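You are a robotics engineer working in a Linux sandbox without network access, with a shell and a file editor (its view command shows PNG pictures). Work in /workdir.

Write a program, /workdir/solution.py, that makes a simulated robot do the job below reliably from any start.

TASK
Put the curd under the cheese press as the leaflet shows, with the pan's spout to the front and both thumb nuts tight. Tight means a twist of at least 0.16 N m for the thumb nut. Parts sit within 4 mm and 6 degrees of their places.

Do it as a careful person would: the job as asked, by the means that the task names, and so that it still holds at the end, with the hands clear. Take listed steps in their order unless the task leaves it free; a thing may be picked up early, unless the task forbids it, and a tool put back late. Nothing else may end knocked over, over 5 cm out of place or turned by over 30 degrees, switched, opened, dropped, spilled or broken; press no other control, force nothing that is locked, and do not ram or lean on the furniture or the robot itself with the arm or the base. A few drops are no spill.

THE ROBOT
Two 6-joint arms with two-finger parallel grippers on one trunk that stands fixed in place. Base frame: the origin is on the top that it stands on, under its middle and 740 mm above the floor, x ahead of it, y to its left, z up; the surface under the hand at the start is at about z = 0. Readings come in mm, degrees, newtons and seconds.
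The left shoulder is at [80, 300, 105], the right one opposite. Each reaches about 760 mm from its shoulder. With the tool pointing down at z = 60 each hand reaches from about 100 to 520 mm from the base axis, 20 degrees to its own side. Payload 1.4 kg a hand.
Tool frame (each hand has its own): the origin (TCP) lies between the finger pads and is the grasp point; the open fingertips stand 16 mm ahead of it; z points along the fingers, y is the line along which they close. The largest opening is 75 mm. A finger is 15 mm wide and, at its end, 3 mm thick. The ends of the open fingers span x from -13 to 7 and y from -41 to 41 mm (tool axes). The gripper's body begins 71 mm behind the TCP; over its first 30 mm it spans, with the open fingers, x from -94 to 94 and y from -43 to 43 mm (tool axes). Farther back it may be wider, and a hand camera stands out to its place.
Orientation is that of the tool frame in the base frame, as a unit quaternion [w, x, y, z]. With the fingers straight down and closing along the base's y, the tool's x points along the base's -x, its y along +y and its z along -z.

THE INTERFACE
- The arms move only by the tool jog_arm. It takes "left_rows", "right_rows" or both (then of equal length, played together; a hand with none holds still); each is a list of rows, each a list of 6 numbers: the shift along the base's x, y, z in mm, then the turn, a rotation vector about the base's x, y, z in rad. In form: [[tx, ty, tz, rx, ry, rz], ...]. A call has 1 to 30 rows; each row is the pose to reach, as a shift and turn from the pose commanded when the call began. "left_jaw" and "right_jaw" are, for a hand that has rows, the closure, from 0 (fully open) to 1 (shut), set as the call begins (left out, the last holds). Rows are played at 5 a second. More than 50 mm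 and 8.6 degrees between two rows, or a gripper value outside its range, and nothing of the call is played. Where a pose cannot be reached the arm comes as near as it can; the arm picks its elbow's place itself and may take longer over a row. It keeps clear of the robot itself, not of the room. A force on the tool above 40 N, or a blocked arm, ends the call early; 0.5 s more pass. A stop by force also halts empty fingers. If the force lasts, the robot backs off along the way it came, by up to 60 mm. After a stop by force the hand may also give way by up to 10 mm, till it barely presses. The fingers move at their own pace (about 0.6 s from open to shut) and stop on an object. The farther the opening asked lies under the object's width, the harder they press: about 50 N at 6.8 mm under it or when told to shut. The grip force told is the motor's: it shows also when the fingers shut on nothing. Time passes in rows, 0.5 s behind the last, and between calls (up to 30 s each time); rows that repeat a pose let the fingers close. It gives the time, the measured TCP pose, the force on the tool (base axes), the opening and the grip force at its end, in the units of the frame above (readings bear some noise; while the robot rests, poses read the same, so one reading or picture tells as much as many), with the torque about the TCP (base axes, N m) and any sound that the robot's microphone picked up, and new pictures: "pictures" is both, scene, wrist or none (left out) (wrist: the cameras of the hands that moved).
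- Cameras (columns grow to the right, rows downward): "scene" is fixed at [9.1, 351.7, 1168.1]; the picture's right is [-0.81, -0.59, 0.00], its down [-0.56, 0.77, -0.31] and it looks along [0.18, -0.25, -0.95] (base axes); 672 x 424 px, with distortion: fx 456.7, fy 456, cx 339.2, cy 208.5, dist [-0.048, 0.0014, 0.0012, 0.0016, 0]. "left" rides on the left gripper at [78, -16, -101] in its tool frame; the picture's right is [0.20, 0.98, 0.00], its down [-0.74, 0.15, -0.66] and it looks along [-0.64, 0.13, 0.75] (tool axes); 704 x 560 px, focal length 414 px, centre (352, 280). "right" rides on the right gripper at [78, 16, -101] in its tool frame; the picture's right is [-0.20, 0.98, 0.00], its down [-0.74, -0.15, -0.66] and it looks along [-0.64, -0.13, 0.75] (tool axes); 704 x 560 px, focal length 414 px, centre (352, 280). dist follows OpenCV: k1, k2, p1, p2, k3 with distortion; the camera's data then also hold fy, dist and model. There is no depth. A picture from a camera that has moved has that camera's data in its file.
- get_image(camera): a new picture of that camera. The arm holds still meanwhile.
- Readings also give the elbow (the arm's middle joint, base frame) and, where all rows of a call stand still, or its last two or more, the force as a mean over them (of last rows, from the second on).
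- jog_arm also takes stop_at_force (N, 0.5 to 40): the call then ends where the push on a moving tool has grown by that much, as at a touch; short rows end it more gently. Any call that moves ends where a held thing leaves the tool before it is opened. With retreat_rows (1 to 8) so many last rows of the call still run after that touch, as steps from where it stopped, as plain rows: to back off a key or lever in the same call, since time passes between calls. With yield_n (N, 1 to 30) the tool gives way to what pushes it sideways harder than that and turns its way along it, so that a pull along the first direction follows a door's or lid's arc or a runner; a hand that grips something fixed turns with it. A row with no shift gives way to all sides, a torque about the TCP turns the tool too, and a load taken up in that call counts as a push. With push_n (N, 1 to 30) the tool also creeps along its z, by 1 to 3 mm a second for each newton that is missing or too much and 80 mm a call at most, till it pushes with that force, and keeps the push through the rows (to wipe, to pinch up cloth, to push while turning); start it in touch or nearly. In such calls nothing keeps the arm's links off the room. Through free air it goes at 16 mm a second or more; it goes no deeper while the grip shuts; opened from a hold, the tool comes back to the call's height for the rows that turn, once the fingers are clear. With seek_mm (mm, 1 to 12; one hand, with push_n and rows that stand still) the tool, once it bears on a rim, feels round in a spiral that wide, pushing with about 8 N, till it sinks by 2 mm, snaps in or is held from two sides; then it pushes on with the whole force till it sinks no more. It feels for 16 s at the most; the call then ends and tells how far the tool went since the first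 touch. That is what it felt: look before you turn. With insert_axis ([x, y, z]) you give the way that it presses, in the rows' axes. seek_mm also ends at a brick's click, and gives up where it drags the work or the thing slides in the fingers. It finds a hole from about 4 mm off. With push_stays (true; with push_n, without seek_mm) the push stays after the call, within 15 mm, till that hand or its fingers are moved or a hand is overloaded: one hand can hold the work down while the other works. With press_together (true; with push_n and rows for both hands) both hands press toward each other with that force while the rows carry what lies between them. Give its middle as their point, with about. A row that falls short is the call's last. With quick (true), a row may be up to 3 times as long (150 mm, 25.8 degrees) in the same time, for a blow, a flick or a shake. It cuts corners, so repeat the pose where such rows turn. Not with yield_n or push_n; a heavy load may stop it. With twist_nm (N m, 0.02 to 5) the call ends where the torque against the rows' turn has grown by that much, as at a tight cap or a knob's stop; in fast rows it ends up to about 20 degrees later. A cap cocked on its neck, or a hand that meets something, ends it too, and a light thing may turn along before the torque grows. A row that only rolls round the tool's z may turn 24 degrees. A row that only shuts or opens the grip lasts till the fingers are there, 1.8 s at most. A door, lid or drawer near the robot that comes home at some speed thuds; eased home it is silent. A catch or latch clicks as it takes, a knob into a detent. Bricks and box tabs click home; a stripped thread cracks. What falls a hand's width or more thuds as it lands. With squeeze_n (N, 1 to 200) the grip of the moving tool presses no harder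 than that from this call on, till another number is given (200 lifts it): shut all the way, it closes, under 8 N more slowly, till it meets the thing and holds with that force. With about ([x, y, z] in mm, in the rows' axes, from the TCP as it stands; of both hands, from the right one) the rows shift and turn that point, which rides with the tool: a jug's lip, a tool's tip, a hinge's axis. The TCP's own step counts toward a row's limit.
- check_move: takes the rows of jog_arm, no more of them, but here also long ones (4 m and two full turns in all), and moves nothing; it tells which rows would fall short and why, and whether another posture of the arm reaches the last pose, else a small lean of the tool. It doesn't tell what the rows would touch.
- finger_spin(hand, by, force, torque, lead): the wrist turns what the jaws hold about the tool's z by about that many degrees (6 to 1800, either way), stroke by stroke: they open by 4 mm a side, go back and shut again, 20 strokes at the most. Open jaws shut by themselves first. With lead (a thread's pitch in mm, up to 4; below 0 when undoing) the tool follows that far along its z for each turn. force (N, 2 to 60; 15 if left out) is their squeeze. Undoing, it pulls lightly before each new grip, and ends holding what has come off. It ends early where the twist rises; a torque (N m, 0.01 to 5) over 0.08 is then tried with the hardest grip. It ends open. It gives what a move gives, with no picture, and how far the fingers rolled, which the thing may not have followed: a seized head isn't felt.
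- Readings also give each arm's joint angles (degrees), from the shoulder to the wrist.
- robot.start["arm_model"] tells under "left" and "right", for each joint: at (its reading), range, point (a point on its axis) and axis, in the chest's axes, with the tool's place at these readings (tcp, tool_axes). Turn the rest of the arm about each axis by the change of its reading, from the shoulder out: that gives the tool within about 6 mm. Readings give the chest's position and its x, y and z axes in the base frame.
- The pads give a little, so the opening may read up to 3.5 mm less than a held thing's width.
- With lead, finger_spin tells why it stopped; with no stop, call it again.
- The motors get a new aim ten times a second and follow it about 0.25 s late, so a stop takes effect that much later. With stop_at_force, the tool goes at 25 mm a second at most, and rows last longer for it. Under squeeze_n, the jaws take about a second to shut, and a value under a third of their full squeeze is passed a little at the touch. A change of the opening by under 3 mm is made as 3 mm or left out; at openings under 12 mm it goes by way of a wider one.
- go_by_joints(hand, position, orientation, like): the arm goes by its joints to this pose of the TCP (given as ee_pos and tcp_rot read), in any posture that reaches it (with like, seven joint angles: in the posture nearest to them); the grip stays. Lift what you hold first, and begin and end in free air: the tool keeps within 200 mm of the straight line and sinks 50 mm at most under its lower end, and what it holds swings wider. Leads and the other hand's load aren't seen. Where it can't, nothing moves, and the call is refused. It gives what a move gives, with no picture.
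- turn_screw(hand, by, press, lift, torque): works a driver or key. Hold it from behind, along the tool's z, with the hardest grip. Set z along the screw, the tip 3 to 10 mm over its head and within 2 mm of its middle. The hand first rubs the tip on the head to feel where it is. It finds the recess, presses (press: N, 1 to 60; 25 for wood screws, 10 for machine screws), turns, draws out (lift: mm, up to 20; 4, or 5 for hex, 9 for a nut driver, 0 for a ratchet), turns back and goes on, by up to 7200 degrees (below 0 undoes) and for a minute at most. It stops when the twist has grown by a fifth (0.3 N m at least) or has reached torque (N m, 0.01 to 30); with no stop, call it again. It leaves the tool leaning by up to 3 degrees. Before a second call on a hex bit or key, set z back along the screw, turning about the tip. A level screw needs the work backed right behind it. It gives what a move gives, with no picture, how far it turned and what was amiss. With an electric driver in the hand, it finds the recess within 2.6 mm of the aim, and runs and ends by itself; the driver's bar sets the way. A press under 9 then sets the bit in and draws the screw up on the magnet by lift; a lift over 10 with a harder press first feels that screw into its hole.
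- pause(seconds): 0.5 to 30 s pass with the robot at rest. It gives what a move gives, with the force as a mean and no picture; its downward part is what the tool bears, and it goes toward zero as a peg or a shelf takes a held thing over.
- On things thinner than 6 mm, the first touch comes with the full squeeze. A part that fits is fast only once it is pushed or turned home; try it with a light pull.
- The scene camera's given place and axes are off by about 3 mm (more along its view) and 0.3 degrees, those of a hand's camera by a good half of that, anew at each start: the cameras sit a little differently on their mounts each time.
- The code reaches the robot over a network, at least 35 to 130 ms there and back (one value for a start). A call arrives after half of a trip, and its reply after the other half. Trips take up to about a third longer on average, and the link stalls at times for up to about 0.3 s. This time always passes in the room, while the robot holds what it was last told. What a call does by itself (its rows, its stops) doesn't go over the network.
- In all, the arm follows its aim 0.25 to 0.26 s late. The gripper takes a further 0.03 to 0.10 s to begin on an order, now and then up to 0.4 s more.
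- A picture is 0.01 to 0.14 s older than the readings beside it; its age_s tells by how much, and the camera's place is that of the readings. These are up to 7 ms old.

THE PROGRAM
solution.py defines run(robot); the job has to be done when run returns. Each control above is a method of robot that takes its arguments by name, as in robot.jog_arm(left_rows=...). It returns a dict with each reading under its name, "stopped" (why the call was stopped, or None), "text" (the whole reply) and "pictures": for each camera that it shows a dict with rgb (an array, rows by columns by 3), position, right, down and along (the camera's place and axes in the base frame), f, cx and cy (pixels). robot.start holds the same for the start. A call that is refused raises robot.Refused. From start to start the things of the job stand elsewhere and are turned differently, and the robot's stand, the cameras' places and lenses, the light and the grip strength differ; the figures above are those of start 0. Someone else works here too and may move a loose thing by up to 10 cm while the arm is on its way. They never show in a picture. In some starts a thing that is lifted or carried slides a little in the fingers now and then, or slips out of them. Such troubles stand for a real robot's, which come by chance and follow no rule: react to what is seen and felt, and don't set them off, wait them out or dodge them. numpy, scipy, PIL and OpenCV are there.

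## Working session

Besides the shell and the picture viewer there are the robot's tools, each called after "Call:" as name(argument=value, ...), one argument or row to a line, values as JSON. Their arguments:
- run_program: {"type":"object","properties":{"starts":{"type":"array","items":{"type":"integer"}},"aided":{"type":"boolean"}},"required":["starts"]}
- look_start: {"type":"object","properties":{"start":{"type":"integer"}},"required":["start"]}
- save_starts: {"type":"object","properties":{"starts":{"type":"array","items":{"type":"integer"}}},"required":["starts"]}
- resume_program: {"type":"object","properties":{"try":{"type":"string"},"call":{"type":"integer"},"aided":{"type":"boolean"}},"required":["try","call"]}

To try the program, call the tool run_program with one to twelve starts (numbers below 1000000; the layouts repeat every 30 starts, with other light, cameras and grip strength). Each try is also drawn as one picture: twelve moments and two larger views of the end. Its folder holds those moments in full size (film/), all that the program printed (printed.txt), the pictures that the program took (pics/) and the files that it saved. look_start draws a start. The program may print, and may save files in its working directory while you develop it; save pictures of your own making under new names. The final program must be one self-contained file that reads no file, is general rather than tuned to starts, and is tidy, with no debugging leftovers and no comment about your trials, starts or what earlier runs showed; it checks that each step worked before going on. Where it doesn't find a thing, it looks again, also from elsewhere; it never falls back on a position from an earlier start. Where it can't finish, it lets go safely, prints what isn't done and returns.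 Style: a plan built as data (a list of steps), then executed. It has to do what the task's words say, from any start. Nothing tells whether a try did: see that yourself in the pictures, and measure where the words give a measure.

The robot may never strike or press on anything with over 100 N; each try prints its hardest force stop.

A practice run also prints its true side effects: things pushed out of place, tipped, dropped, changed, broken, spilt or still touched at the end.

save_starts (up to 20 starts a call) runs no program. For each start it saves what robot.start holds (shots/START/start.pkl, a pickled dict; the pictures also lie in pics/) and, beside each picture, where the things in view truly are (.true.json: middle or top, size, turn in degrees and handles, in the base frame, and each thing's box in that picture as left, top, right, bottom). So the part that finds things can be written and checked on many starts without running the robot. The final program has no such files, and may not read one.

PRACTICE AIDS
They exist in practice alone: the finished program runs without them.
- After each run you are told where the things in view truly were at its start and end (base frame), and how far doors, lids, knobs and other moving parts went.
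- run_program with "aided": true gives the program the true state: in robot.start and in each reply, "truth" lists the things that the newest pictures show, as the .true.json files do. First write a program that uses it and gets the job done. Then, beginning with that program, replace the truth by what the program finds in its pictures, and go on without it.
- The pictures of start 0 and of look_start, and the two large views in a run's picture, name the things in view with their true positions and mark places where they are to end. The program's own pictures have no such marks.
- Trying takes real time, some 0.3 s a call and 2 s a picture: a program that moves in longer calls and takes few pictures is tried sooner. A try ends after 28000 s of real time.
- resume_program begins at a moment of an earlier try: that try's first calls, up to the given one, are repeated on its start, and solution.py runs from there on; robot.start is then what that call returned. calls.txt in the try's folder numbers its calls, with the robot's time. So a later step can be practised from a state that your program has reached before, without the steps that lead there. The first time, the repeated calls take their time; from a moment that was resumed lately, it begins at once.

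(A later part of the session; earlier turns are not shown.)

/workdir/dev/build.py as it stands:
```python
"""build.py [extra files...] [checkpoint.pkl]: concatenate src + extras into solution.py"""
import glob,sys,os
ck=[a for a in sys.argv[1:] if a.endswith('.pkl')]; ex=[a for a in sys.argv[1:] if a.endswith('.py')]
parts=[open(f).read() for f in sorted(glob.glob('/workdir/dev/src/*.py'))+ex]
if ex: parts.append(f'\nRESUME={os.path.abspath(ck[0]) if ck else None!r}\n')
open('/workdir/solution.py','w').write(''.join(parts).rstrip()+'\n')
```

```bash
cd /workdir/dev; ls; wc -l src/*.py x_*.py lib.py build.py; cat src/a_geom.py src/b_parts.py src/c_arm.py
```

```text
Ms.pkl
Ms2.pkl
base.py
build.py
kin.py
lib.py
m0.png
m1.png
m2.png
m3.png
m4.png
mont.py
press.pkl
shape.py
sight.pkl
sight0.pkl
src
survey.py
t1.py
t10.py
t11.py
t12.py
t13.py
t14.py
t15.py
t16.py
t17.py
t18.py
t19.py
t2.py
t20.py
t21.py
t22.py
t23.py
t24.py
t25.py
t26.py
t27.py
t28.py
t29.py
t3.py
t30.py
t31.py
t32.py
t33.py
t34.py
t4.py
t5.py
t6.py
t7.py
t8.py
t9.py
v.png
v2.png
vis0.py
vis1.py
x_exp.py
x_log.py
x_photo.py
x_run.py
x_survey.py
  236 src/a_geom.py
  116 src/b_parts.py
  160 src/c_arm.py
  232 src/d_vision.py
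  174 src/e_find.py
  195 src/f_cell.py
  110 src/g_watch.py
  193 src/h_work.py
   10 x_exp.py
   45 x_log.py
   19 x_photo.py
   19 x_run.py
   13 x_survey.py
   56 lib.py
    6 build.py
 1584 total
"""Assemble the cheese press: pan, mould, follower, cross bar, two springs, two thumb nuts.

The parts are found in the scene picture and measured by fitting their outlines to the hand
cameras' pictures. The press is fixed, so it also serves to calibrate both arms.
Lengths are in mm and angles in radians; poses are 4 x 4 matrices.
"""
from collections import namedtuple
from functools import cache, cached_property

import cv2
import numpy as np
from numpy.linalg import inv, norm
from scipy.ndimage import map_coordinates
from scipy.optimize import least_squares
from scipy.sparse.csgraph import dijkstra
from scipy.spatial.transform import Rotation

DEG = np.pi / 180
RNG = np.random.default_rng(0)


class Trouble(Exception):
    """An action did not work out; the step it belongs to may be tried again."""


# ---------------------------------------------------------------- geometry

def unit(v):
    return v / np.maximum(norm(v, axis=-1, keepdims=True), 1e-9)


def wrap(angle):
    return (angle + np.pi) % (2 * np.pi) - np.pi


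def turn(axis, angle):
    """Poses that turn about the x (0), y (1) or z (2) axis."""
    T = np.tile(np.eye(4), np.shape(angle) + (1, 1))
    i, j = (axis + 1) % 3, (axis + 2) % 3
    T[..., i, i] = T[..., j, j] = np.cos(angle)
    T[..., j, i] = np.sin(angle)
    T[..., i, j] = -np.sin(angle)
    return T


def shift(x=0.0, y=0.0, z=0.0):
    p = np.stack(np.broadcast_arrays(x, y, z), -1)
    T = np.tile(np.eye(4), p.shape[:-1] + (1, 1))
    T[..., :3, 3] = p
    return T


def upright(state):
    """Poses of (x, y, z, yaw)."""
    x, y, z, yaw = np.moveaxis(np.asarray(state, float), -1, 0)
    return shift(x, y, z) @ turn(2, yaw)


def state_of(T):
    return np.r_[T[:3, 3], np.arctan2(T[1, 0] - T[0, 1], T[0, 0] + T[1, 1])]


def twist(x):
    """Poses of (shift, rotation vector)."""
    x = np.asarray(x, float)
    T = shift(*np.moveaxis(x[..., :3], -1, 0))
    R = Rotation.from_rotvec(x[..., 3:].reshape(-1, 3)).as_matrix()
    T[..., :3, :3] = R.reshape(x.shape[:-1] + (3, 3))
    return T


def untwist(T):
    r = Rotation.from_matrix(T[..., :3, :3].reshape(-1, 3, 3)).as_rotvec()
    return np.concatenate([T[..., :3, 3], r.reshape(T.shape[:-2] + (3,))], -1)


def carry_over(T):
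    """The matrix that turns small motions of the frame T into those of the frame it is given in."""
    return untwist(T @ twist(1e-5 * np.eye(6)) @ inv(T)).T / 1e-5


def step_between(A, B):
    """Shift and turn from pose A to pose B, in the base's axes."""
    step = untwist(B @ inv(A))
    step[..., :3] = B[..., :3, 3] - A[..., :3, 3]
    return step


def stepped(T, step):
    S = twist(step)
    out = S @ T
    out[..., :3, 3] = T[..., :3, 3] + S[..., :3, 3]
    return out


def moved(T, points):
    return points @ np.swapaxes(T[..., :3, :3], -1, -2) + T[..., None, :3, 3]


def lean_of(T):
    return np.arccos(np.clip(T[2, 2], -1, 1))


def spread(mm, degrees):
    """Covariance of a pose from its standard deviations."""
    return np.diag(np.r_[np.broadcast_to(mm, 3), np.broadcast_to(degrees, 3) * DEG] ** 2)


def spaced(length, step, least=1):
    n = max(least, int(length / step))
    return (np.arange(n) + 0.5) / n


def ball_hits(balls, eye, points):
    """Which of the points lie behind one of the balls (x, y, z, radius)."""
    rays = points - eye
    length = norm(rays, axis=1)[:, None]
    centres = balls[:, :3] - eye
    along = rays @ centres.T / length
    miss = (centres ** 2).sum(1) - along ** 2
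    return ((miss < balls[:, 3] ** 2) & (along > -balls[:, 3]) & (along < length)).any(1)


class Box:
    """A block with rounded edges; `axes` names the edge directions that show in pictures."""

    def __init__(self, x, y, z, bevel=0.0, frame=np.eye(4), axes=(0, 1, 2)):
        span = np.sort(np.array([x, y, z], float), axis=1)
        self.frame = frame @ shift(*span.mean(1))
        self.back = inv(self.frame)
        self.half = (span[:, 1] - span[:, 0]) / 2
        self.bevel, self.axes = bevel, axes

    def outline(self, eye, step):
        eye, I = moved(self.back, eye[None])[0], np.eye(3)
        for a in self.axes:
            b, c = (a + 1) % 3, (a + 2) % 3
            along = (2 * spaced(2 * self.half[a], step) - 1)[:, None] * I[a] * self.half[a]
            for u, v in ((I[b], I[c]), (I[b], -I[c]), (-I[b], I[c]), (-I[b], -I[c])):
                facing = int(eye @ u > self.half[b]) + int(eye @ v > self.half[c])
                if not facing:
                    continue
                core = (u + v) * (self.half - self.bevel)
                out = unit(u + v)
                if facing == 1:
                    side = unit(np.cross(I[a], eye - core))
                    out = side * np.sign(side @ out)
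                points = moved(self.frame, along + core + out * self.bevel)
                yield points, np.tile(self.frame[:3, a], (len(points), 1))

    def hides(self, eye, points, end):
        start = moved(self.back, eye[None])
        rays = moved(self.back, points) - start + 1e-9
        half = self.half - 0.35 - 0.6 * self.bevel
        a, b = (-half - start) / rays, (half - start) / rays
        return np.minimum(a, b).max(1).clip(0) < np.minimum(np.maximum(a, b).min(1), end)

    def distance(self, points):
        d = abs(moved(self.back, points)) - self.half
        return norm(d.clip(0), axis=-1) + d.max(-1).clip(None, 0)

    def fill(self, step):
        axes = [np.linspace(-h, h, int(2 * h / step) + 2) for h in self.half]
        return moved(self.frame, np.stack(np.meshgrid(*axes), -1).reshape(-1, 3))


class Cylinder:
    """An upright cylinder or tube; of no height, it is a ring drawn on a face."""

    def __init__(self, radius, z, at=(0, 0), bore=0.0, bevel=0.0, rims=(0, 1), sides=True, creases=True):
        self.radius, self.z, self.bore, self.bevel, self.creases = radius, z, bore, bevel, creases
        self.centre = np.array([*at, 0.0])
        self.flat = z[0] == z[1]
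        self.rims, self.sides = ((1,), False) if self.flat else (rims, sides)

    def outline(self, eye, step):
        eye, up = eye - self.centre, np.array([0, 0, 1.0])
        a = 2 * np.pi * spaced(2 * np.pi * self.radius, step, 12)
        radial = np.c_[np.cos(a), np.sin(a), 0 * a]
        tangent = np.cross(up, radial)
        for rim in self.rims:
            face = up * (2 * rim - 1)
            core = radial * (self.radius - self.bevel) + up * self.z[rim] - face * self.bevel
            wall, lid = ((eye - core) * radial).sum(1) > 0, (eye - core) @ face > 0
            out, side = unit(radial + face), unit(np.cross(tangent, eye - core))
            side *= np.sign((side * out).sum(1))[:, None]
            points = core + np.where((wall != lid)[:, None], side, out) * self.bevel
            shown = lid if self.flat else wall | lid if self.creases else wall != lid
            yield points[shown] + self.centre, tangent[shown]
            if self.bore and self.creases and lid.all():
                yield radial * self.bore + up * self.z[rim] + self.centre, tangent
        away = np.hypot(eye[0], eye[1])
        if self.sides and away > 1.5 * self.radius:
            height = self.z[1] - self.z[0]
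            z = (self.z[0] + height * spaced(height, step))[:, None] * up
            for sign in (-1, 1):
                a = np.arctan2(eye[1], eye[0]) + sign * np.arccos(self.radius / away)
                foot = self.centre + self.radius * np.array([np.cos(a), np.sin(a), 0])
                yield foot + z, np.tile(up, (len(z), 1))

    def hides(self, eye, points, end):
        if self.flat:
            return np.zeros(len(points), bool)
        start, rays = eye - self.centre, points - eye + 1e-9
        a, b = (rays[:, :2] ** 2).sum(1), rays[:, :2] @ start[:2]

        def crossing(radius):
            root = np.sqrt((b * b - a * (start[:2] @ start[:2] - radius ** 2)).clip(0))
            return (-b - root) / a, (-b + root) / a

        skin = 0.35 + 0.6 * self.bevel
        ends = (np.array([[self.z[0] + skin], [self.z[1] - skin]]) - start[2]) / rays[:, 2]
        enter, leave = crossing(self.radius - skin)
        enter = np.maximum(ends.min(0), enter).clip(0)
        leave = np.minimum(np.minimum(ends.max(0), leave), end)
        hit = enter < leave
        if self.bore:
            first, last = crossing(self.bore + 0.35)
            hit &= (enter < first) | (last < leave)
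        return hit

    def distance(self, points):
        p = points - self.centre
        r = np.hypot(p[..., 0], p[..., 1])
        side = np.maximum(r - self.radius, self.bore - r) if self.bore else r - self.radius
        lid = np.maximum(self.z[0] - p[..., 2], p[..., 2] - self.z[1])
        return np.hypot(side.clip(0), lid.clip(0)) + np.maximum(side, lid).clip(None, 0)

    def fill(self, step):
        a = 2 * np.pi * spaced(2 * np.pi * self.radius, step, 8)
        ring = np.c_[np.cos(a), np.sin(a), 0 * a] * self.radius
        levels = np.linspace(*self.z, int((self.z[1] - self.z[0]) / (2 * step)) + 2)
        foot = np.vstack([ring[::2] / 2, [0, 0, 0]]) + [0, 0, self.z[0]]
        return np.vstack([foot] + [ring + [0, 0, z] for z in levels]) + self.centre


# ---------------------------------------------------------------- the things
# Each has its origin under its middle. Assembled, all share the press's axes: the rods stand
# on the y axis and the front is toward -x.

ROD_Y, ROD_TOP, THREAD_FOOT = 95.0, 197.6, 169.6
DECK, BRACKETS, PAN_FLOOR, LUGS = 22.0, 6.0, 4.0, 6.0
CURD_TOP, MOULD_RIM, BOSS_TOP = 55.0, 82.0, 48.0
BAR_HEIGHT, SPRING_HEIGHT, NUT_HEIGHT = 20.0, 30.0, 14.0
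SIGNS = (1, -1)


def press_solids():
    solids = [Box((-72, 72), (-125, 125), (0, DECK), 3.5)]
    for s in SIGNS:
        at = (0, s * ROD_Y)
        solids += [Cylinder(7, (DECK, DECK + 5), at, rims=(), sides=False),
                   Cylinder(3.95, (DECK + 6, THREAD_FOOT), at, rims=(1,)),
                   Cylinder(3.65, (THREAD_FOOT, ROD_TOP - 2), at, rims=()),
                   Cylinder(3.1, (ROD_TOP - 2, ROD_TOP), at, bevel=0.3, rims=(1,))]
        for t in SIGNS:
            z = (DECK, DECK + BRACKETS)
            solids += [Cylinder(4.5, (DECK + 0.1,) * 2, (t * 56, s * 110)),
                       Box((t * 59, t * 67), (s * 47, s * 65), z, 0.7, axes=(0, 1)),
                       Box((t * 41, t * 67), (s * 65, s * 73), z, 0.7, axes=(0, 1))]
    return solids


def pan_solids():
    solids = [Box((-58, 58), (-64, 64), (0, PAN_FLOOR), axes=()),
              Box((-84, -58), (-12.8, 12.8), (0, PAN_FLOOR), 0.4, axes=(1,)),
              Box((55, 58), (-64, 64), (0, 19.8), 0.4, axes=(1, 2))]
    for s in SIGNS:
        solids += [Box((-58, 58), (s * 61, s * 64), (0, 19.8), 0.4, axes=(0,)),
                   Box((-58, -55), (s * 10.2, s * 64), (0, 19.8), 0.4, axes=(1, 2)),
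                   Box((-84, -58), (s * 10.2, s * 12.8), (0, 11.3), 0.4, axes=(0,))]
    for k in range(6):
        lug = turn(2, (30 + 60 * k) * DEG)
        solids.append(Box((46.3, 49.4), (-7.6, 7.6), (PAN_FLOOR, PAN_FLOOR + LUGS), 0.4, lug, (0, 1)))
    return solids


def leaflet_solids():
    board = shift(-96, 0, 0) @ turn(1, 28 * DEG)
    return [Box((0, 3), (-210, 210), (0, 300), frame=board),
            Box((-90, 96), (-200, 200), (0, 4), axes=())]


SOLIDS = {
    "press": press_solids(),
    "leaflet": leaflet_solids(),
    "pan": pan_solids(),
    "mould": [Cylinder(45.1, (0, MOULD_RIM), bore=42), Cylinder(41.9, (2, CURD_TOP), rims=(1,), sides=False)],
    "follower": [Cylinder(41, (0, 12.2)), Cylinder(21, (12.2, BOSS_TOP)), Cylinder(5, (BOSS_TOP, 60), rims=())],
    "bar": [Box((-15, 15), (-115, 115), (0, BAR_HEIGHT))]
           + [Cylinder(r, (BAR_HEIGHT,) * 2, (0, y)) for r, y in ((4.6, ROD_Y), (5.6, 0), (4.6, -ROD_Y))],
    "spring": [Cylinder(8.9, (0, SPRING_HEIGHT), bore=5.6, bevel=1.5, creases=False)],
    "nut": [Cylinder(14.9, (5, NUT_HEIGHT), bore=4.2, bevel=0.5), Cylinder(8.7, (0, 5), rims=(0,))],
}
ROUND = ("mould", "follower", "spring", "nut")
FIELD_STEP, FIELD_MARGIN = 5.0, 60.0


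@cache
def body_of(kind):
    """A hundred points spread over a kind of thing."""
    points = np.vstack([solid.fill(8) for solid in SOLIDS[kind]])
    chosen, gaps = [], norm(points, axis=1) + 1000
    for _ in range(100):
        chosen.append(points[gaps.argmax()])
        gaps = np.minimum(gaps, norm(points - chosen[-1], axis=1))
    return np.array(chosen)


@cache
def field_of(kind):
    """Distances to a kind of thing on a grid around it, and the grid's corners."""
    low, high = body_of(kind).min(0) - FIELD_MARGIN, body_of(kind).max(0) + FIELD_MARGIN
    axes = [np.arange(a, b + FIELD_STEP, FIELD_STEP) for a, b in zip(low, high)]
    grid = np.stack(np.meshgrid(*axes, indexing="ij"), -1)
    return np.min([solid.distance(grid) for solid in SOLIDS[kind]], axis=0), low, high


class Thing:
    """A thing and where it is: in the base frame or, while `holder` has it, in that tool's."""

    def __init__(self, kind, pose):
        self.kind, self.pose, self.solids = kind, pose, SOLIDS[kind]
        self.holder = None
        self.mounted = False
        self.body = body_of(kind)
        self.size = norm(self.body, axis=1).max()

    @property
    def world(self):
        return self.holder.tool @ self.pose if self.holder else self.pose

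    def outline(self, eye, step):
        """Points and directions of the edges that face an eye, all in the thing's own frame."""
        pieces = [piece for s in self.solids for piece in s.outline(eye, step)]
        points, tangents = (np.vstack(column) for column in zip(*pieces))
        shown = ~self.hides(eye, points)
        return points[shown], tangents[shown]

    def hides(self, eye, points):
        end = 1 - 1 / norm(points - eye, axis=1)
        return np.any([s.hides(eye, points, end) for s in self.solids], axis=0)

    def distance(self, points):
        field, low, high = field_of(self.kind)
        local = moved(inv(self.world), points.reshape(-1, 3))
        inside = local.clip(low, high)
        beyond = norm(local - inside, axis=1)
        d, near = np.full(len(local), FIELD_MARGIN), beyond < FIELD_MARGIN
        d[near] = map_coordinates(field, (inside[near] - low).T / FIELD_STEP, order=1, mode="nearest")
        return np.where(beyond > 0, np.hypot(d, beyond), d).reshape(points.shape[:-1])

# ---------------------------------------------------------------- the arms

SIDES = {"left": 1, "right": -1}
UPPER_ARM, FOREARM, FOREARM_BEND, WRIST = 264.0, 252.2, 13.77 * DEG, 74.0
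WRIST_TO_TCP = shift(44, 0, 166.3)
JOINT_RANGE = np.array([[-148, 173], [-88, 118], [2, 175], [-88, 88], [2, 178], [-118, 118]]) * DEG
JOINT_REACH = np.array([400, 400, 350, 240, 170, 110])
JOINT_STIFFNESS = np.array([80, 80, 80, 20, 10, 10]) * 1000.0
MAX_OPENING = 75.0
LEFT_CAMERA = np.array([[0.2030, -0.7388, -0.6426, 77.7], [0.9792, 0.1529, 0.1334, -16.1],
                        [-0.0003, -0.6564, 0.7544, -101.25], [0, 0, 0, 1]])
# A finger as rows of balls: height along the tool's z, thickness, places along its x.
FINGER_BALLS = [(14, 3.5, (-5, 0, 6)), (8, 5, (-10, -2, 6)), (0, 7, (-16, -5, 5)), (-10, 9, (-24, -10, 4)),
                (-22, 13, (-34, -16, 3)), (-36, 18, (-46, -22, 2)), (-56, 25, (-82, -54, -27, 0))]
TIP_BALLS = 24
HAND_BALLS = np.array([(x, y, -72, 16) for x in (-80, -54, -27, 0) for y in (-28, 0, 28)]
                      + [(-44, 0, z, 33) for z in (-105, -135, -165)]
                      + [(10, -3, -112, 9), (28, -6, -111, 9), (46, -10, -110, 9), (64, -13, -109, 9),
                         (87, -17, -108, 21)], float)
FIXTURE_BALLS = np.array([(-3, 0, 15, 55)] + [(-3 - 0.4 * z, 0, z, 38) for z in range(60, 700, 40)]
                         + [(60, s * 300, z, 52) for s in SIGNS for z in (25, 70, 110)]
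                         + [(x, s * y, -12, 31) for s in SIGNS for x in (38, 82) for y in range(215, 400, 34)], float)
# What an arm's readings leave out: joint offsets (6), sag per N m (4), the camera's seat on its
# mount (6) and the shift and tilt of the arm's foot (5).
ERROR_MEAN = np.r_[np.array([0, 0.25, 0, 0, 0, 0, 0.05, 0.11, 0.2, 0.6]) * DEG, np.zeros(9), 0.2 * DEG, -DEG]
ERROR_SPREAD = np.r_[np.array([0.6, 0.5, 0.7, 2.6, 1.8, 3, 0.03, 0.06, 0.12, 0.25]) * DEG,
                     np.full(3, 1.3), np.full(3, 0.2 * DEG), 15, 8, 5, 0.35 * DEG, 0.35 * DEG]
WORKING_POSTURE = np.array([15, 26, 75, 79, 90, 0]) * DEG


def tool_pointing(yaw, tilt):
    """Fingers down, then tilted away from the camera, toward the direction `yaw`."""
    return turn(2, yaw) @ turn(1, np.pi - tilt)


def hand_balls(side, opening):
    fingers = [(x, s * (opening + thick) / 2, z, thick / 2)
               for z, thick, row in FINGER_BALLS for x in row for s in SIGNS]
    return np.vstack([fingers, HAND_BALLS * [1, side, 1, 1]])


class Arm:
    """One arm's kinematics, its calibration and its last readings."""

    def __init__(self, hand):
        self.hand, self.side = hand, SIDES[hand]
        self.root = shift(60, 300 * self.side, 105)
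        self.mount = np.diag([1, self.side, 1, 1]) @ LEFT_CAMERA @ np.diag([self.side, 1, 1, 1])
        self.error = ERROR_MEAN.copy()
        self.fix, self.trim = np.eye(4), np.zeros(6)
        self.load, self.bearing = None, 0.0
        self.aim = self.reading = self.q = self.opening = self.force = self.torque = None

    def read(self, reply):
        w, *xyz = reply[self.hand + "_tcp_rot"]
        self.reading = twist(np.r_[reply[self.hand + "_ee_pos"], Rotation.from_quat([*xyz, w]).as_rotvec()])
        self.q = self.solve(self.reading)
        if np.isnan(self.q).any():
            self.q = np.delete(reply[self.hand + "_joint angles"], 2) * DEG
        self.opening = reply[self.hand + "_opening"]
        self.force = np.array(reply[self.hand + "_ft_force"])
        self.torque = np.array(reply[self.hand + "_wrist_torque"])

    def chain(self, q):
        """Frames of the shoulder, elbow, forearm's end, wrist and tool."""
        q = np.moveaxis(np.asarray(q), -1, 0)
        shoulder = self.root @ turn(2, -self.side * q[0]) @ shift(20) @ turn(1, q[1])
        elbow = shoulder @ shift(z=UPPER_ARM) @ turn(1, q[2] - FOREARM_BEND)
        end = elbow @ shift(z=FOREARM) @ turn(1, q[3] + FOREARM_BEND)
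        wrist = end @ shift(z=WRIST)
        tool = wrist @ turn(0, -self.side * (q[4] - np.pi / 2)) @ turn(2, -self.side * q[5]) @ WRIST_TO_TCP
        return shoulder, elbow, end, wrist, tool

    def solve(self, T):
        """Joint angles of tool poses; NaN where out of reach."""
        w = (inv(self.root) @ T @ inv(WRIST_TO_TCP))[..., :3, 3]
        swing = np.arctan2(w[..., 1], w[..., 0])
        M = turn(2, -swing) @ T
        pitch = np.arctan2(M[..., 0, 2], M[..., 2, 2]) % (2 * np.pi)
        r = np.hypot(w[..., 0], w[..., 1]) - 20 - WRIST * np.sin(pitch)
        z = w[..., 2] - WRIST * np.cos(pitch)
        cosine = (r * r + z * z - UPPER_ARM ** 2 - FOREARM ** 2) / (2 * UPPER_ARM * FOREARM)
        bend = np.arccos(np.where(abs(cosine) < 0.995, cosine, np.nan))
        lift = np.arctan2(r, z) - np.arctan2(FOREARM * np.sin(bend), UPPER_ARM + FOREARM * np.cos(bend))
        return np.stack([-self.side * swing, lift, bend + FOREARM_BEND, pitch - lift - bend - FOREARM_BEND,
                         np.pi / 2 + self.side * np.arcsin(M[..., 1, 2].clip(-1, 1)),
                         -self.side * np.arctan2(M[..., 1, 0], M[..., 1, 1])], -1)

    def slack(self, q, error):
        """True joint angles less the read ones."""
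        frames = self.chain(q)
        joints = [f[..., :3, 3] for f in frames[:4]]
        hand = (frames[4] @ shift(-34, 0, -96))[..., :3, 3]
        weights = [((joints[0] + joints[1]) / 2, 14), ((joints[1] + joints[2]) / 2, 10), (joints[3], 6), (hand, 8)]
        axes = [frames[0][..., :3, 1]] * 3 + [-self.side * frames[3][..., :3, 0]]
        slack = np.zeros(np.shape(q)) + error[:6]
        for j, axis in enumerate(axes):
            lever = sum((p - joints[j]) * newtons / 1000 for p, newtons in weights[j:])
            slack[..., j + 1] += error[6 + j] * (lever[..., 0] * axis[..., 1] - lever[..., 1] * axis[..., 0])
        return slack

    def foot(self, error):
        return self.root @ twist(np.r_[error[16:19], self.side * error[19], error[20], 0]) @ inv(self.root)

    def model(self, q, error):
        return self.foot(error) @ self.chain(q + self.slack(q, error))[4]

    def lens(self, error):
        return self.mount @ twist(error[10:16])

    def tool_at(self, q):
        return self.model(q, self.error) @ self.fix

    def joints_for(self, T):
        """The readings at which the tool truly has these poses."""
        q = self.solve(inv(self.foot(self.error)) @ T @ inv(self.fix))
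        return q - self.slack(q - self.error[:6], self.error)

    @property
    def tool(self):
        return self.tool_at(self.q)

    def command(self, q):
        """The aim that brings the soft joints to these readings while they bear the load."""
        if self.load:
            probes = q[..., None, :] + 1e-5 * np.vstack([np.zeros(6), np.eye(6)])
            heights = (self.chain(probes)[4] @ self.load.pose)[..., 2, 3]
            q = q + self.bearing * (heights[..., 1:] - heights[..., :1]) / 1e-5 / JOINT_STIFFNESS
        return self.chain(q + self.trim)[4]

    @staticmethod
    def room(q):
        """How far the joints are from their ends."""
        return np.nan_to_num(np.minimum(q - JOINT_RANGE[:, 0], JOINT_RANGE[:, 1] - q).min(-1), nan=-1.0)

    def balls(self, q, opening):
        """Balls (x, y, z, radius) that cover the hand, the forearm and the upper arm."""
        shoulder, elbow, end, wrist, tool = self.chain(q + self.slack(q, self.error))
        covers = [(tool @ self.fix, hand_balls(self.side, opening)),
                  (wrist, [(-62, 0, 0, 40), (0, 0, -WRIST, 44)]),
                  (elbow, [(-58 + 0.23 * z, 0, z, 38) for z in (20, 65, 110, 155, 200)] + [(0, 0, 0, 48)]),
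                  (shoulder, [(0, 0, z, 38) for z in (50, 95, 140, 185, 225)])]
        groups = []
        for frame, local in covers:
            local = np.array(local, float)
            centres = moved(self.foot(self.error) @ frame, local[:, :3])
            groups.append(np.concatenate([centres, np.broadcast_to(local[:, 3:], centres[..., :1].shape)], -1))
        return groups

    def cover(self):
        return np.vstack(self.balls(self.q, self.opening))


def ball_gap(a, b):
    """The least gap between two sets of balls."""
    b = np.swapaxes(b, -1, -2)
    squares = (a[..., :3] ** 2).sum(-1, keepdims=True) + (b[..., :3, :] ** 2).sum(-2, keepdims=True)
    return (np.sqrt(abs(squares - 2 * a[..., :3] @ b[..., :3, :])) - a[..., 3:] - b[..., 3:, :]).min((-1, -2))
```

```bash
cd /workdir/dev; cat src/d_vision.py src/e_find.py
```

```text
# ---------------------------------------------------------------- pictures

# The fingers in the left camera's picture, turned half round: x, y when open, x, y when shut.
FINGER_OUTLINES = np.array([
    [[235, 326, 344, 347], [245, 325, 354, 346], [255, 301, 362, 322], [269, 108, 376, 115], [269, 0, 376, 0],
     [42, 0, 125, 0], [42, 56, 222, 66], [94, 150, 244, 177], [202, 273, 317, 293]],
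    [[465, 367, 346, 347], [475, 367, 356, 347], [524, 316, 375, 295], [691, 199, 469, 177], [720, 160, 480, 136],
     [642, 45, 552, 132], [642, 0, 600, 0], [522, 0, 352, 0], [522, 77, 352, 110]]], float)
HAND_PICTURE, HAND_FOCAL = (560, 704), 413.5
CHANNELS = np.array([[1 / 3, 1 / 3, 1 / 3], [1, 0, -1], [-0.5, 1, -0.5]], np.float32)
DIRECTIONS = 8


def free_of_fingers(side, opening):
    rows, columns = HAND_PICTURE
    mask = np.zeros(HAND_PICTURE, np.uint8)
    share = opening / MAX_OPENING
    for finger in FINGER_OUTLINES:
        corners = [columns - 1, rows - 1] - (finger[:, :2] * share + finger[:, 2:] * (1 - share))
        cv2.fillPoly(mask, [corners.round().astype(np.int32)], 1)
    mask[rows - 125:] = 1
    return cv2.dilate(mask, np.ones((15, 15), np.uint8))[:, ::side] == 0


def sample(image, pixels):
    flat = pixels.reshape(-1, 2).astype(np.float32)
    grid = np.vstack([flat, np.zeros((-len(flat) % 1024, 2), np.float32)]).reshape(-1, 1024, 2)
    values = cv2.remap(image, grid, None, cv2.INTER_LINEAR, borderMode=cv2.BORDER_REPLICATE)
    return values.reshape(-1, *image.shape[2:])[:len(flat)].reshape(pixels.shape[:-1] + image.shape[2:])


def look_up(image, pixels, *layer):
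    u = (pixels[..., 0] + 0.5).astype(int).clip(0, image.shape[1] - 1)
    v = (pixels[..., 1] + 0.5).astype(int).clip(0, image.shape[0] - 1)
    return image[(v, u, *layer)]


class View:
    """A picture, the camera that took it and the robot's parts that may be in the way."""

    def __init__(self, picture, arm, blockers, q=None):
        self.rgb, self.arm, self.blockers = picture["rgb"], arm, blockers
        self.focal = np.array([picture["f"], picture.get("fy", picture["f"])])
        self.centre = np.array([picture["cx"], picture["cy"]]) - 0.5
        self.distortion = picture.get("dist")
        self.free = np.zeros(self.rgb.shape[:2], bool)
        self.free[3:-3, 3:-3] = True
        self.fixed = np.c_[picture["right"], picture["down"], picture["along"], picture["position"]]
        self.fixed = twist(untwist(np.vstack([self.fixed, [0, 0, 0, 1]])))
        if arm:
            self.q = arm.q if q is None else q
            self.free &= free_of_fingers(arm.side, arm.opening)
        self.responses = {}

    @property
    def camera(self):
        return self.arm.tool_at(self.q) @ self.arm.lens(self.arm.error) if self.arm else self.fixed

    @cached_property
    def colours(self):
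        """Brightness and two colour differences."""
        return cv2.GaussianBlur(self.rgb.astype(np.float32), (0, 0), 0.8) @ CHANNELS.T

    @cached_property
    def level(self):
        return cv2.GaussianBlur(self.colours[..., 0], (0, 0), 6) + 25

    @cached_property
    def busy(self):
        """Bright where the picture is full of fine detail, as on a coil spring."""
        gx, gy = (cv2.Sobel(self.colours[..., 0], cv2.CV_32F, *d) / 8 for d in ((1, 0), (0, 1)))
        detail = (np.hypot(gx, gy) / self.level / 0.045 - 0.55).clip(0, 1)
        disc = cv2.getStructuringElement(cv2.MORPH_ELLIPSE, (7, 7))
        blobs = cv2.morphologyEx(cv2.morphologyEx(detail, cv2.MORPH_CLOSE, disc), cv2.MORPH_OPEN, disc)
        return (cv2.GaussianBlur(cv2.erode(blobs, np.ones((3, 3))), (0, 0), 1) * self.level / 2)[..., None]

    def pixels(self, points):
        """Where points, given in the camera's frame, show."""
        p = points[..., :2] / np.maximum(points[..., 2:], 1)
        if self.distortion is not None:
            k1, k2, p1, p2, k3 = self.distortion
            x, y = p[..., 0], p[..., 1]
            r = np.minimum(x * x + y * y, 2)
            gain = 1 + r * (k1 + r * (k2 + r * k3))
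            p = np.stack([x * gain + 2 * p1 * x * y + p2 * (r + 2 * x * x),
                          y * gain + 2 * p2 * x * y + p1 * (r + 2 * y * y)], -1)
        return p * self.focal + self.centre

    def project(self, points):
        return self.pixels(moved(inv(self.camera), points))

    def sees(self, points, things):
        """Which points of the base frame are in the picture and not behind anything."""
        eye = self.camera[:3, 3]
        seen = look_up(self.free, self.project(points)) & ~ball_hits(self.blockers, eye, points)
        for thing in things:
            back = inv(thing.world)
            near = seen & ball_hits(np.r_[thing.world[:3, 3], thing.size][None], eye, points + 4 * (points - eye))
            if near.any():
                seen[near] = ~thing.hides(moved(back, eye[None])[0], moved(back, points[near]))
        return seen

    def edges_of(self, thing, things=(), spacing=3.5):
        """The thing's visible edge points, with their pixels and their normals in the picture."""
        relative = inv(self.camera) @ thing.world
        step = spacing * max(norm(relative[:3, 3]) - thing.size / 2, 80) / self.focal[0]
        points, tangents = thing.outline(inv(relative)[:3, 3], step)
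        seen = self.sees(moved(thing.world, points), [t for t in things if t is not thing])
        points, tangents = points[seen], tangents[seen]
        pixels = self.pixels(moved(relative, points))
        along = unit(self.pixels(moved(relative, points + 0.2 * tangents)) - pixels)
        return points, pixels, along[:, ::-1] * [1, -1]

    def crossings(self, thing, pixels, normals, reach):
        """Offsets and strengths of the picture's edges along each normal."""
        offsets = np.arange(-reach - 1, reach + 1.01, 0.5)
        line = pixels[:, None] + normals[:, None] * offsets[:, None]
        sideways = (normals[:, ::-1] * [1, -1])[:, None]
        image = self.busy if thing.kind == "spring" else self.colours
        profile = sum(sample(image, line + sideways * s) for s in (-1.2, 0, 1.2)) / 3
        slope = norm(profile[:, 2:] - profile[:, :-2], axis=-1) / look_up(self.level, pixels)[:, None]
        a, b, c = slope[:, :-2], slope[:, 1:-1], slope[:, 2:]
        peak = (b >= a) & (b > c) & (b > 0.02) & look_up(self.free, line[:, 2:-2])
        return offsets[2:-2] + 0.25 * (a - c) / np.minimum(a - 2 * b + c, -1e-6), np.where(peak, b, 0)

    def response(self, tolerance, busy):
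        """For each direction, how much of an edge there is within `tolerance` pixels."""
        if (tolerance, busy) not in self.responses:
            gx, gy = (np.atleast_3d(cv2.Sobel(self.busy if busy else self.colours, cv2.CV_32F, *d)) / 8
                      for d in ((1, 0), (0, 1)))
            xx, yy, xy = (cv2.GaussianBlur((a * b).sum(2), (0, 0), 0.8) for a, b in ((gx, gx), (gy, gy), (gx, gy)))
            contrast = np.hypot(xx - yy, 2 * xy) + 1e-6
            strength = (np.sqrt(contrast) / self.level / 0.06 - 0.25).clip(0, 1) * self.free
            disc = cv2.getStructuringElement(cv2.MORPH_ELLIPSE, (2 * (tolerance // 2) + 1,) * 2)
            layers = []
            for angle in np.arange(DIRECTIONS, dtype=np.float32) * 2 * np.pi / DIRECTIONS:
                agreement = 0.5 + ((xx - yy) * np.cos(angle) / 2 + xy * np.sin(angle)) / contrast
                layers.append(cv2.dilate(strength * cv2.pow(agreement, 6), disc))
            self.responses[tolerance, busy] = cv2.GaussianBlur(np.dstack(layers), (0, 0), tolerance / 2)
        return self.responses[tolerance, busy]

    def match(self, pixels, normals, tolerance, busy):
        """Mean edge response of outlines; the part that is out of sight counts as a poor match."""
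        layer = np.round(np.arctan2(normals[..., 1], normals[..., 0]) / np.pi * DIRECTIONS).astype(int)
        values = look_up(self.response(tolerance, busy), pixels, layer % DIRECTIONS)
        return np.where(look_up(self.free, pixels), values, 0.2).mean(-1)


def search(views, things, frame, covariance, around=(), count=5000):
    """The motion of `frame`, within its covariance, that brings the things' outlines onto the most edges."""
    outlines = []
    for view in views:
        edges = [(thing, *view.edges_of(thing, around, 5)) for thing in things]
        points = np.vstack([moved(inv(frame) @ thing.world, points) for thing, points, _, _ in edges])
        keep = RNG.permutation(len(points))[:200 // len(views) + 20]
        if len(keep) >= 8:
            outlines.append((view, inv(view.camera) @ frame, points[keep], np.vstack([e[3] for e in edges])[keep]))
    if not outlines:
        return np.eye(4)
    root, busy = np.linalg.cholesky(covariance), things[0].kind == "spring"
    slopes = np.vstack([pixel_slopes(*outline) for outline in outlines]) @ root
    draws = RNG.normal(size=(count, 6)) * 1.3
    for tolerance in (8, 4, 2):
        motions = twist(draws @ root.T)
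        score = np.mean([view.match(view.pixels(moved(relative @ motions, points)), normals, tolerance, busy)
                         for view, relative, points, normals in outlines], axis=0) - 0.002 * (draws ** 2).sum(1)
        best = draws[np.argsort(-score)[:30]]
        scatter = inv(np.eye(6) * 4 + slopes.T @ slopes / len(slopes) / (0.35 * tolerance) ** 2 * 3)
        draws = np.repeat(best, 70, axis=0) + RNG.multivariate_normal(np.zeros(6), scatter, 2100)
    return twist(root @ best[0])


def pixel_slopes(view, relative, points, normals):
    """How far edge points move along their normals for each way that their thing can move."""
    probes = view.pixels(moved(relative @ twist(np.vstack([np.zeros(6), 1e-5 * np.eye(6)])), points))
    return ((probes[1:] - probes[0]) * normals).sum(-1).T / 1e-5


def fit(views, loose, known=(), around=(), reaches=(6, 4, 3, 2)):
    """Adjust things and arms so that the things' outlines lie on the pictures' edges.

    `loose` maps each thing or arm that may be adjusted to its covariance and to the pose that it
    is expected at. The `known` things are outlined as well; those `around` only hide others.
    Returns the share of each thing's outline that found an edge, and each adjusted pose's covariance.
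    """
    def get(item):
        return item.fix if isinstance(item, Arm) else item.pose

    def put(item, pose):
        setattr(item, "fix" if isinstance(item, Arm) else "pose", pose)

    blocks = {item: slice(6 * k, 6 * k + 6) for k, item in enumerate(loose)}
    things = list(dict.fromkeys([t for t in loose if isinstance(t, Thing)] + list(known)))
    prior = np.zeros((6 * len(loose),) * 2)
    for item, (covariance, _) in loose.items():
        prior[blocks[item], blocks[item]] = inv(covariance)
    for reach in reaches:
        rows = []
        for view in views:
            for thing in things:
                points, pixels, normals = view.edges_of(thing, {*things, *around})
                if len(points) < 4:
                    continue
                slopes = pixel_slopes(view, inv(view.camera) @ thing.world, points, normals)
                jacobian = np.zeros((len(points), len(prior)))
                if thing in loose:
                    jacobian[:, blocks[thing]] += slopes
                for arm, sign in ((thing.holder, 1), (view.arm, -1)):
                    if arm in loose:
                        tool = arm.tool_at(view.q) if arm is view.arm else arm.tool
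                        jacobian[:, blocks[arm]] += sign * slopes @ carry_over(inv(thing.world) @ tool)
                rows.append((jacobian, *view.crossings(thing, pixels, normals, reach), [thing] * len(points)))
        if not rows:
            return {thing: 0.0 for thing in things}, {item: c for item, (c, _) in loose.items()}
        jacobian, offsets, strengths, owners = (np.concatenate(column) for column in zip(*rows))
        drift = np.concatenate([untwist(inv(expected) @ get(item)) for item, (_, expected) in loose.items()])
        x, every = np.zeros(len(prior)), np.arange(len(jacobian))
        for width in np.linspace(reach / 2 + 0.5, 0.8, 6):
            nearness = 1 / (1 + ((offsets - (jacobian @ x)[:, None]) / width) ** 2)
            merit = (strengths / 0.12).clip(0, 1) * nearness
            pick = merit.argmax(1)
            weight = (merit * nearness)[every, pick]
            information = jacobian.T @ (jacobian * weight[:, None]) * 0.3 + prior
            x = np.linalg.solve(information, jacobian.T @ (weight * offsets[every, pick]) * 0.3 - prior @ drift)
        for item, block in blocks.items():
            put(item, get(item) @ twist(x[block]))
    found = ((abs(offsets - (jacobian @ x)[:, None]) < 1.2) & (strengths > 0.035)).any(1)
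    shares = {thing: found[owners == thing].sum() / max((owners == thing).sum(), 25) for thing in things}
    posterior = inv(information)
    return shares, {item: posterior[block, block] for item, block in blocks.items()}


# ---------------------------------------------------------------- finding the things

MAP_STEP = 2.0
MAP_POINTS = np.dstack(np.meshgrid(np.arange(-20, 720, MAP_STEP), np.arange(-670, 670, MAP_STEP), indexing="ij"))
Mark = namedtuple("Mark", "height half colour tolerance yaws")
# How things look from above: the height and half size of their main outline, their colour
# against the table's (brightness, red over blue, green) and the turns to try, in degrees.
MARKS = {
    "press": Mark(DECK, (72, 125), (0.4, 0.7, 0.07), (0.45, 0.25, 0.1), range(-88, 92, 4)),
    "leaflet": Mark(0, (14, 210), (0.65, 0.12, 0), (0.3, 0.15, 0.07), range(-45, 48, 3)),
    "mould": Mark(MOULD_RIM, (44,), (0.5, 0.25, 0.05), (0.3, 0.2, 0.1), (0,)),
    "bar": Mark(BAR_HEIGHT, (15, 115), (-0.1, 0.8, -0.03), (0.35, 0.25, 0.08), range(-90, 90, 3)),
    "follower": Mark(12, (41,), (0.3, 0.65, 0.06), (0.4, 0.22, 0.08), (0,)),
    "pan": Mark(20, (57, 63), (0.2, 0.04, 0), (0.6, 0.14, 0.06), range(-90, 90, 4)),
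    "nut": Mark(NUT_HEIGHT, (15,), (-0.1, 1.15, 0.3), (0.5, 0.45, 0.16), (0,)),
    "spring": Mark(SPRING_HEIGHT / 2, (10,), (0, 0.03, 0), (2, 0.14, 0.07), (0,)),
}
SPOUT_OUTLINE = np.array([(x, y, 0) for x in (-72, -76, -80, -84) for y in (-12, 12)]
                         + [(-84, y, 0) for y in (-6, 0, 6)])


def open_ground(view, things):
    """The pixels that show neither the robot nor any of these things."""
    mask = view.free.astype(np.uint8)
    back = inv(view.camera)
    around = np.array([(np.cos(a), np.sin(a), z) for a in np.arange(0, 6.2, 0.52) for z in (-0.4, 0.4)])
    clouds = [moved(back, ball[None, :3]) + ball[3] * around for ball in view.blockers]
    clouds += [moved(back @ thing.world, solid.fill(30)) for thing in things for solid in thing.solids]
    for cloud in clouds:
        cloud = cloud[cloud[:, 2] > 20]
        if len(cloud):
            cv2.fillConvexPoly(mask, cv2.convexHull(view.pixels(cloud).astype(np.int32)), 0)
    return cv2.erode(mask, np.ones((7, 7), np.uint8))


def top_view(views, things, mark):
    """Maps of the level plane at the mark's height: cover, colour match and edges, over all views."""
    points = np.dstack([MAP_POINTS, np.full(MAP_POINTS.shape[:2], mark.height)])
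    total = np.zeros(points.shape[:2] + (5,), np.float32)
    for view in views:
        local = moved(inv(view.camera), points).astype(np.float32)
        pixels = view.pixels(local).astype(np.float32)
        seen = cv2.remap(open_ground(view, things), pixels, None, cv2.INTER_NEAREST) * (local[..., 2] > 20)
        middle = seen * (abs(MAP_POINTS - [330, 0]) < [280, 560]).all(2) > 0
        if middle.sum() < 300:
            continue
        colours = cv2.remap(np.log(cv2.GaussianBlur(view.rgb, (0, 0), 0.8) + np.float32(12)) @ CHANNELS.T,
                            pixels, None, cv2.INTER_LINEAR)
        colours -= np.median(colours[middle], axis=0)
        hue = np.exp(-(((colours - np.float32(mark.colour)) / np.float32(mark.tolerance)) ** 2).sum(2) / 2)
        gx, gy = (cv2.Sobel(colours, cv2.CV_32F, *d) / 8 for d in ((0, 1), (1, 0)))
        xx, yy, xy = ((a * b).sum(2) for a, b in ((gx, gx), (gy, gy), (gx, gy)))
        edge = (np.sqrt(xx + yy) / 0.08 - 0.2).clip(0, 1)
        gain = edge / (xx + yy + 1e-9)
        distance = norm(local, axis=2)
        sharpness = (400 / distance).clip(0, 1) ** 2 * (abs(view.camera[2, 3] - mark.height) / distance) ** 3
        weight = cv2.erode(seen, np.ones((3, 3), np.uint8)) * sharpness
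        total += np.dstack([np.ones_like(hue), hue, edge, (xx - yy) * gain, 2 * xy * gain]) * weight[..., None]
    total /= total[..., :1] + 0.003
    return cv2.split(cv2.GaussianBlur(total, (0, 0), 0.8))


def candidates(views, things, kind, count=3):
    """The best places for a thing of this kind on the table: (score, pose), the best first."""
    mark = MARKS[kind]
    cover, hue, edge, edge_cos, edge_sin = top_view(views, things, mark)
    size = int((norm(mark.half) + 30) / MAP_STEP)
    grid = np.dstack(np.mgrid[-size:size + 1, -size:size + 1]) * MAP_STEP

    def mean(image, kernel, signs=1.0):
        return cv2.filter2D(image, -1, np.float32(kernel * signs / kernel.sum()), borderType=cv2.BORDER_CONSTANT)

    best, best_yaw = np.full(hue.shape, -1.0), np.zeros(hue.shape)
    for yaw in np.array(mark.yaws) * DEG:
        local = grid @ turn(2, yaw)[:2, :2]
        if len(mark.half) == 1:
            outside, normal = norm(local, axis=2) - mark.half[0], np.arctan2(grid[..., 1], grid[..., 0])
        else:
            beyond = abs(local) - mark.half
            outside, normal = beyond.max(2), yaw + beyond.argmax(2) * np.pi / 2
        rim, face, ring = np.exp(-(outside / 2) ** 2), outside < -1, (outside > 6) & (outside < 22)
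        if kind == "leaflet":
            rim, ring = rim * (local[..., 0] < 0), ring & (local[..., 0] < 0)
        if kind == "spring":
            score = mean(edge * hue, face) - 1.5 * mean(edge + 0.4 * (1 - hue), ring)
        else:
            lines = mean(edge_cos, rim, np.cos(2 * normal)) + mean(edge_sin, rim, np.sin(2 * normal))
            colour = mean(hue, face) - (0 if kind == "pan" else 0.5 * mean(hue, ring))
            score = np.sqrt(colour.clip(0) * (lines + (-0.1 if kind == "pan" else 0.15)).clip(0))
        best_yaw[score > best] = yaw
        best = np.maximum(best, score)
    found = []
    for _ in range(count):
        at = np.unravel_index(best.argmax(), best.shape)
        pose = upright([*MAP_POINTS[at], 0, best_yaw[at]])
        if kind == "leaflet":
            pose = pose @ shift(82)
        if kind == "pan":
            turned = pose @ turn(2, np.arange(4) * np.pi / 2)
            cells = (moved(turned, SPOUT_OUTLINE)[..., :2] - MAP_POINTS[0, 0]) / MAP_STEP
            pose = turned[look_up(edge, cells[..., ::-1]).sum(1).argmax()]
        found.append((best[at], pose))
        best[norm(MAP_POINTS - MAP_POINTS[at], axis=2) < 1.5 * max(mark.half) + 10] = -1
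    return found


# ---------------------------------------------------------------- calibration

ARM_NOISE = spread(0.45, 0.1)
TCP_DOUBT = 4.0


class Calibration:
    """The press's place and both arms' errors, from the hand cameras' sightings of the press."""

    def __init__(self, arms, press):
        self.arms, self.press, self.sightings = arms, press, {arm: [] for arm in arms}
        self.start = np.r_[state_of(press.pose), ERROR_MEAN, ERROR_MEAN]
        self.spread = np.r_[12, 12, 1, 2.5 * DEG, ERROR_SPREAD, ERROR_SPREAD]
        self.x, self.covariance = np.zeros(len(self.start)), None
        self.update()

    def unpack(self, x):
        values = self.start + x * self.spread
        return upright(values[:4]), dict(zip(self.arms, np.split(values[4:], 2)))

    def misses(self, x, arm, joints, cameras):
        """From the modelled tool to the one that each camera pose, in the press's frame, implies."""
        press, errors = self.unpack(x)
        return untwist(inv(arm.model(joints, errors[arm])) @ press @ cameras @ inv(arm.lens(errors[arm])))

    def doubt(self, arm, q):
        """Covariance of the tool's pose against the press, at these joint angles."""
        camera = inv(self.press.pose) @ arm.model(q, arm.error) @ arm.lens(arm.error)
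        probes = self.x + 1e-4 * np.vstack([0 * self.x, np.eye(len(self.x))])
        misses = np.array([self.misses(x, arm, q, camera) for x in probes])
        slopes = (misses[1:] - misses[0]).T / 1e-4
        return slopes @ self.covariance @ slopes.T + ARM_NOISE

    def sight(self, view, things=()):
        """Measure the press in a picture and learn from it. Returns whether it was seen well."""
        arm, press = view.arm, self.press
        arm.fix = np.eye(4)
        doubt = self.doubt(arm, view.q)
        arm.fix = inv(search([view], [press], arm.tool_at(view.q), doubt, things))
        shares, covariances = fit([view], {arm: (9 * doubt, np.eye(4))}, [press], things)
        camera, arm.fix = inv(press.pose) @ view.camera, np.eye(4)
        if shares[press] < 0.62:
            return False
        self.sightings[arm].append((view.q, camera, inv(np.linalg.cholesky(covariances[arm] + ARM_NOISE))))
        self.update()
        return True

    def update(self):
        groups = {arm: [np.array(column) for column in zip(*rows)] for arm, rows in self.sightings.items() if rows}

        def residuals(x, trust):
            errors = self.unpack(x)[1]
            terms = [x] + [(arm.model(WORKING_POSTURE, errors[arm]) - arm.chain(WORKING_POSTURE)[4])[:3, 3]
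                           / TCP_DOUBT for arm in self.arms]
            for arm, (joints, cameras, whiten) in groups.items():
                rows = np.einsum("nij,nj->ni", whiten, self.misses(x, arm, joints, cameras))
                terms.append((rows / (1 + (rows ** 2).sum(1, keepdims=True) / trust) ** 0.35).ravel())
            return np.concatenate(terms)

        for trust in (1e4, 20):
            result = least_squares(residuals, self.x, args=(trust,), ftol=1e-2, max_nfev=12)
            self.x = result.x
        self.covariance = inv(result.jac.T @ result.jac)
        self.press.pose, errors = self.unpack(self.x)
        for arm in self.arms:
            arm.error = errors[arm]
```

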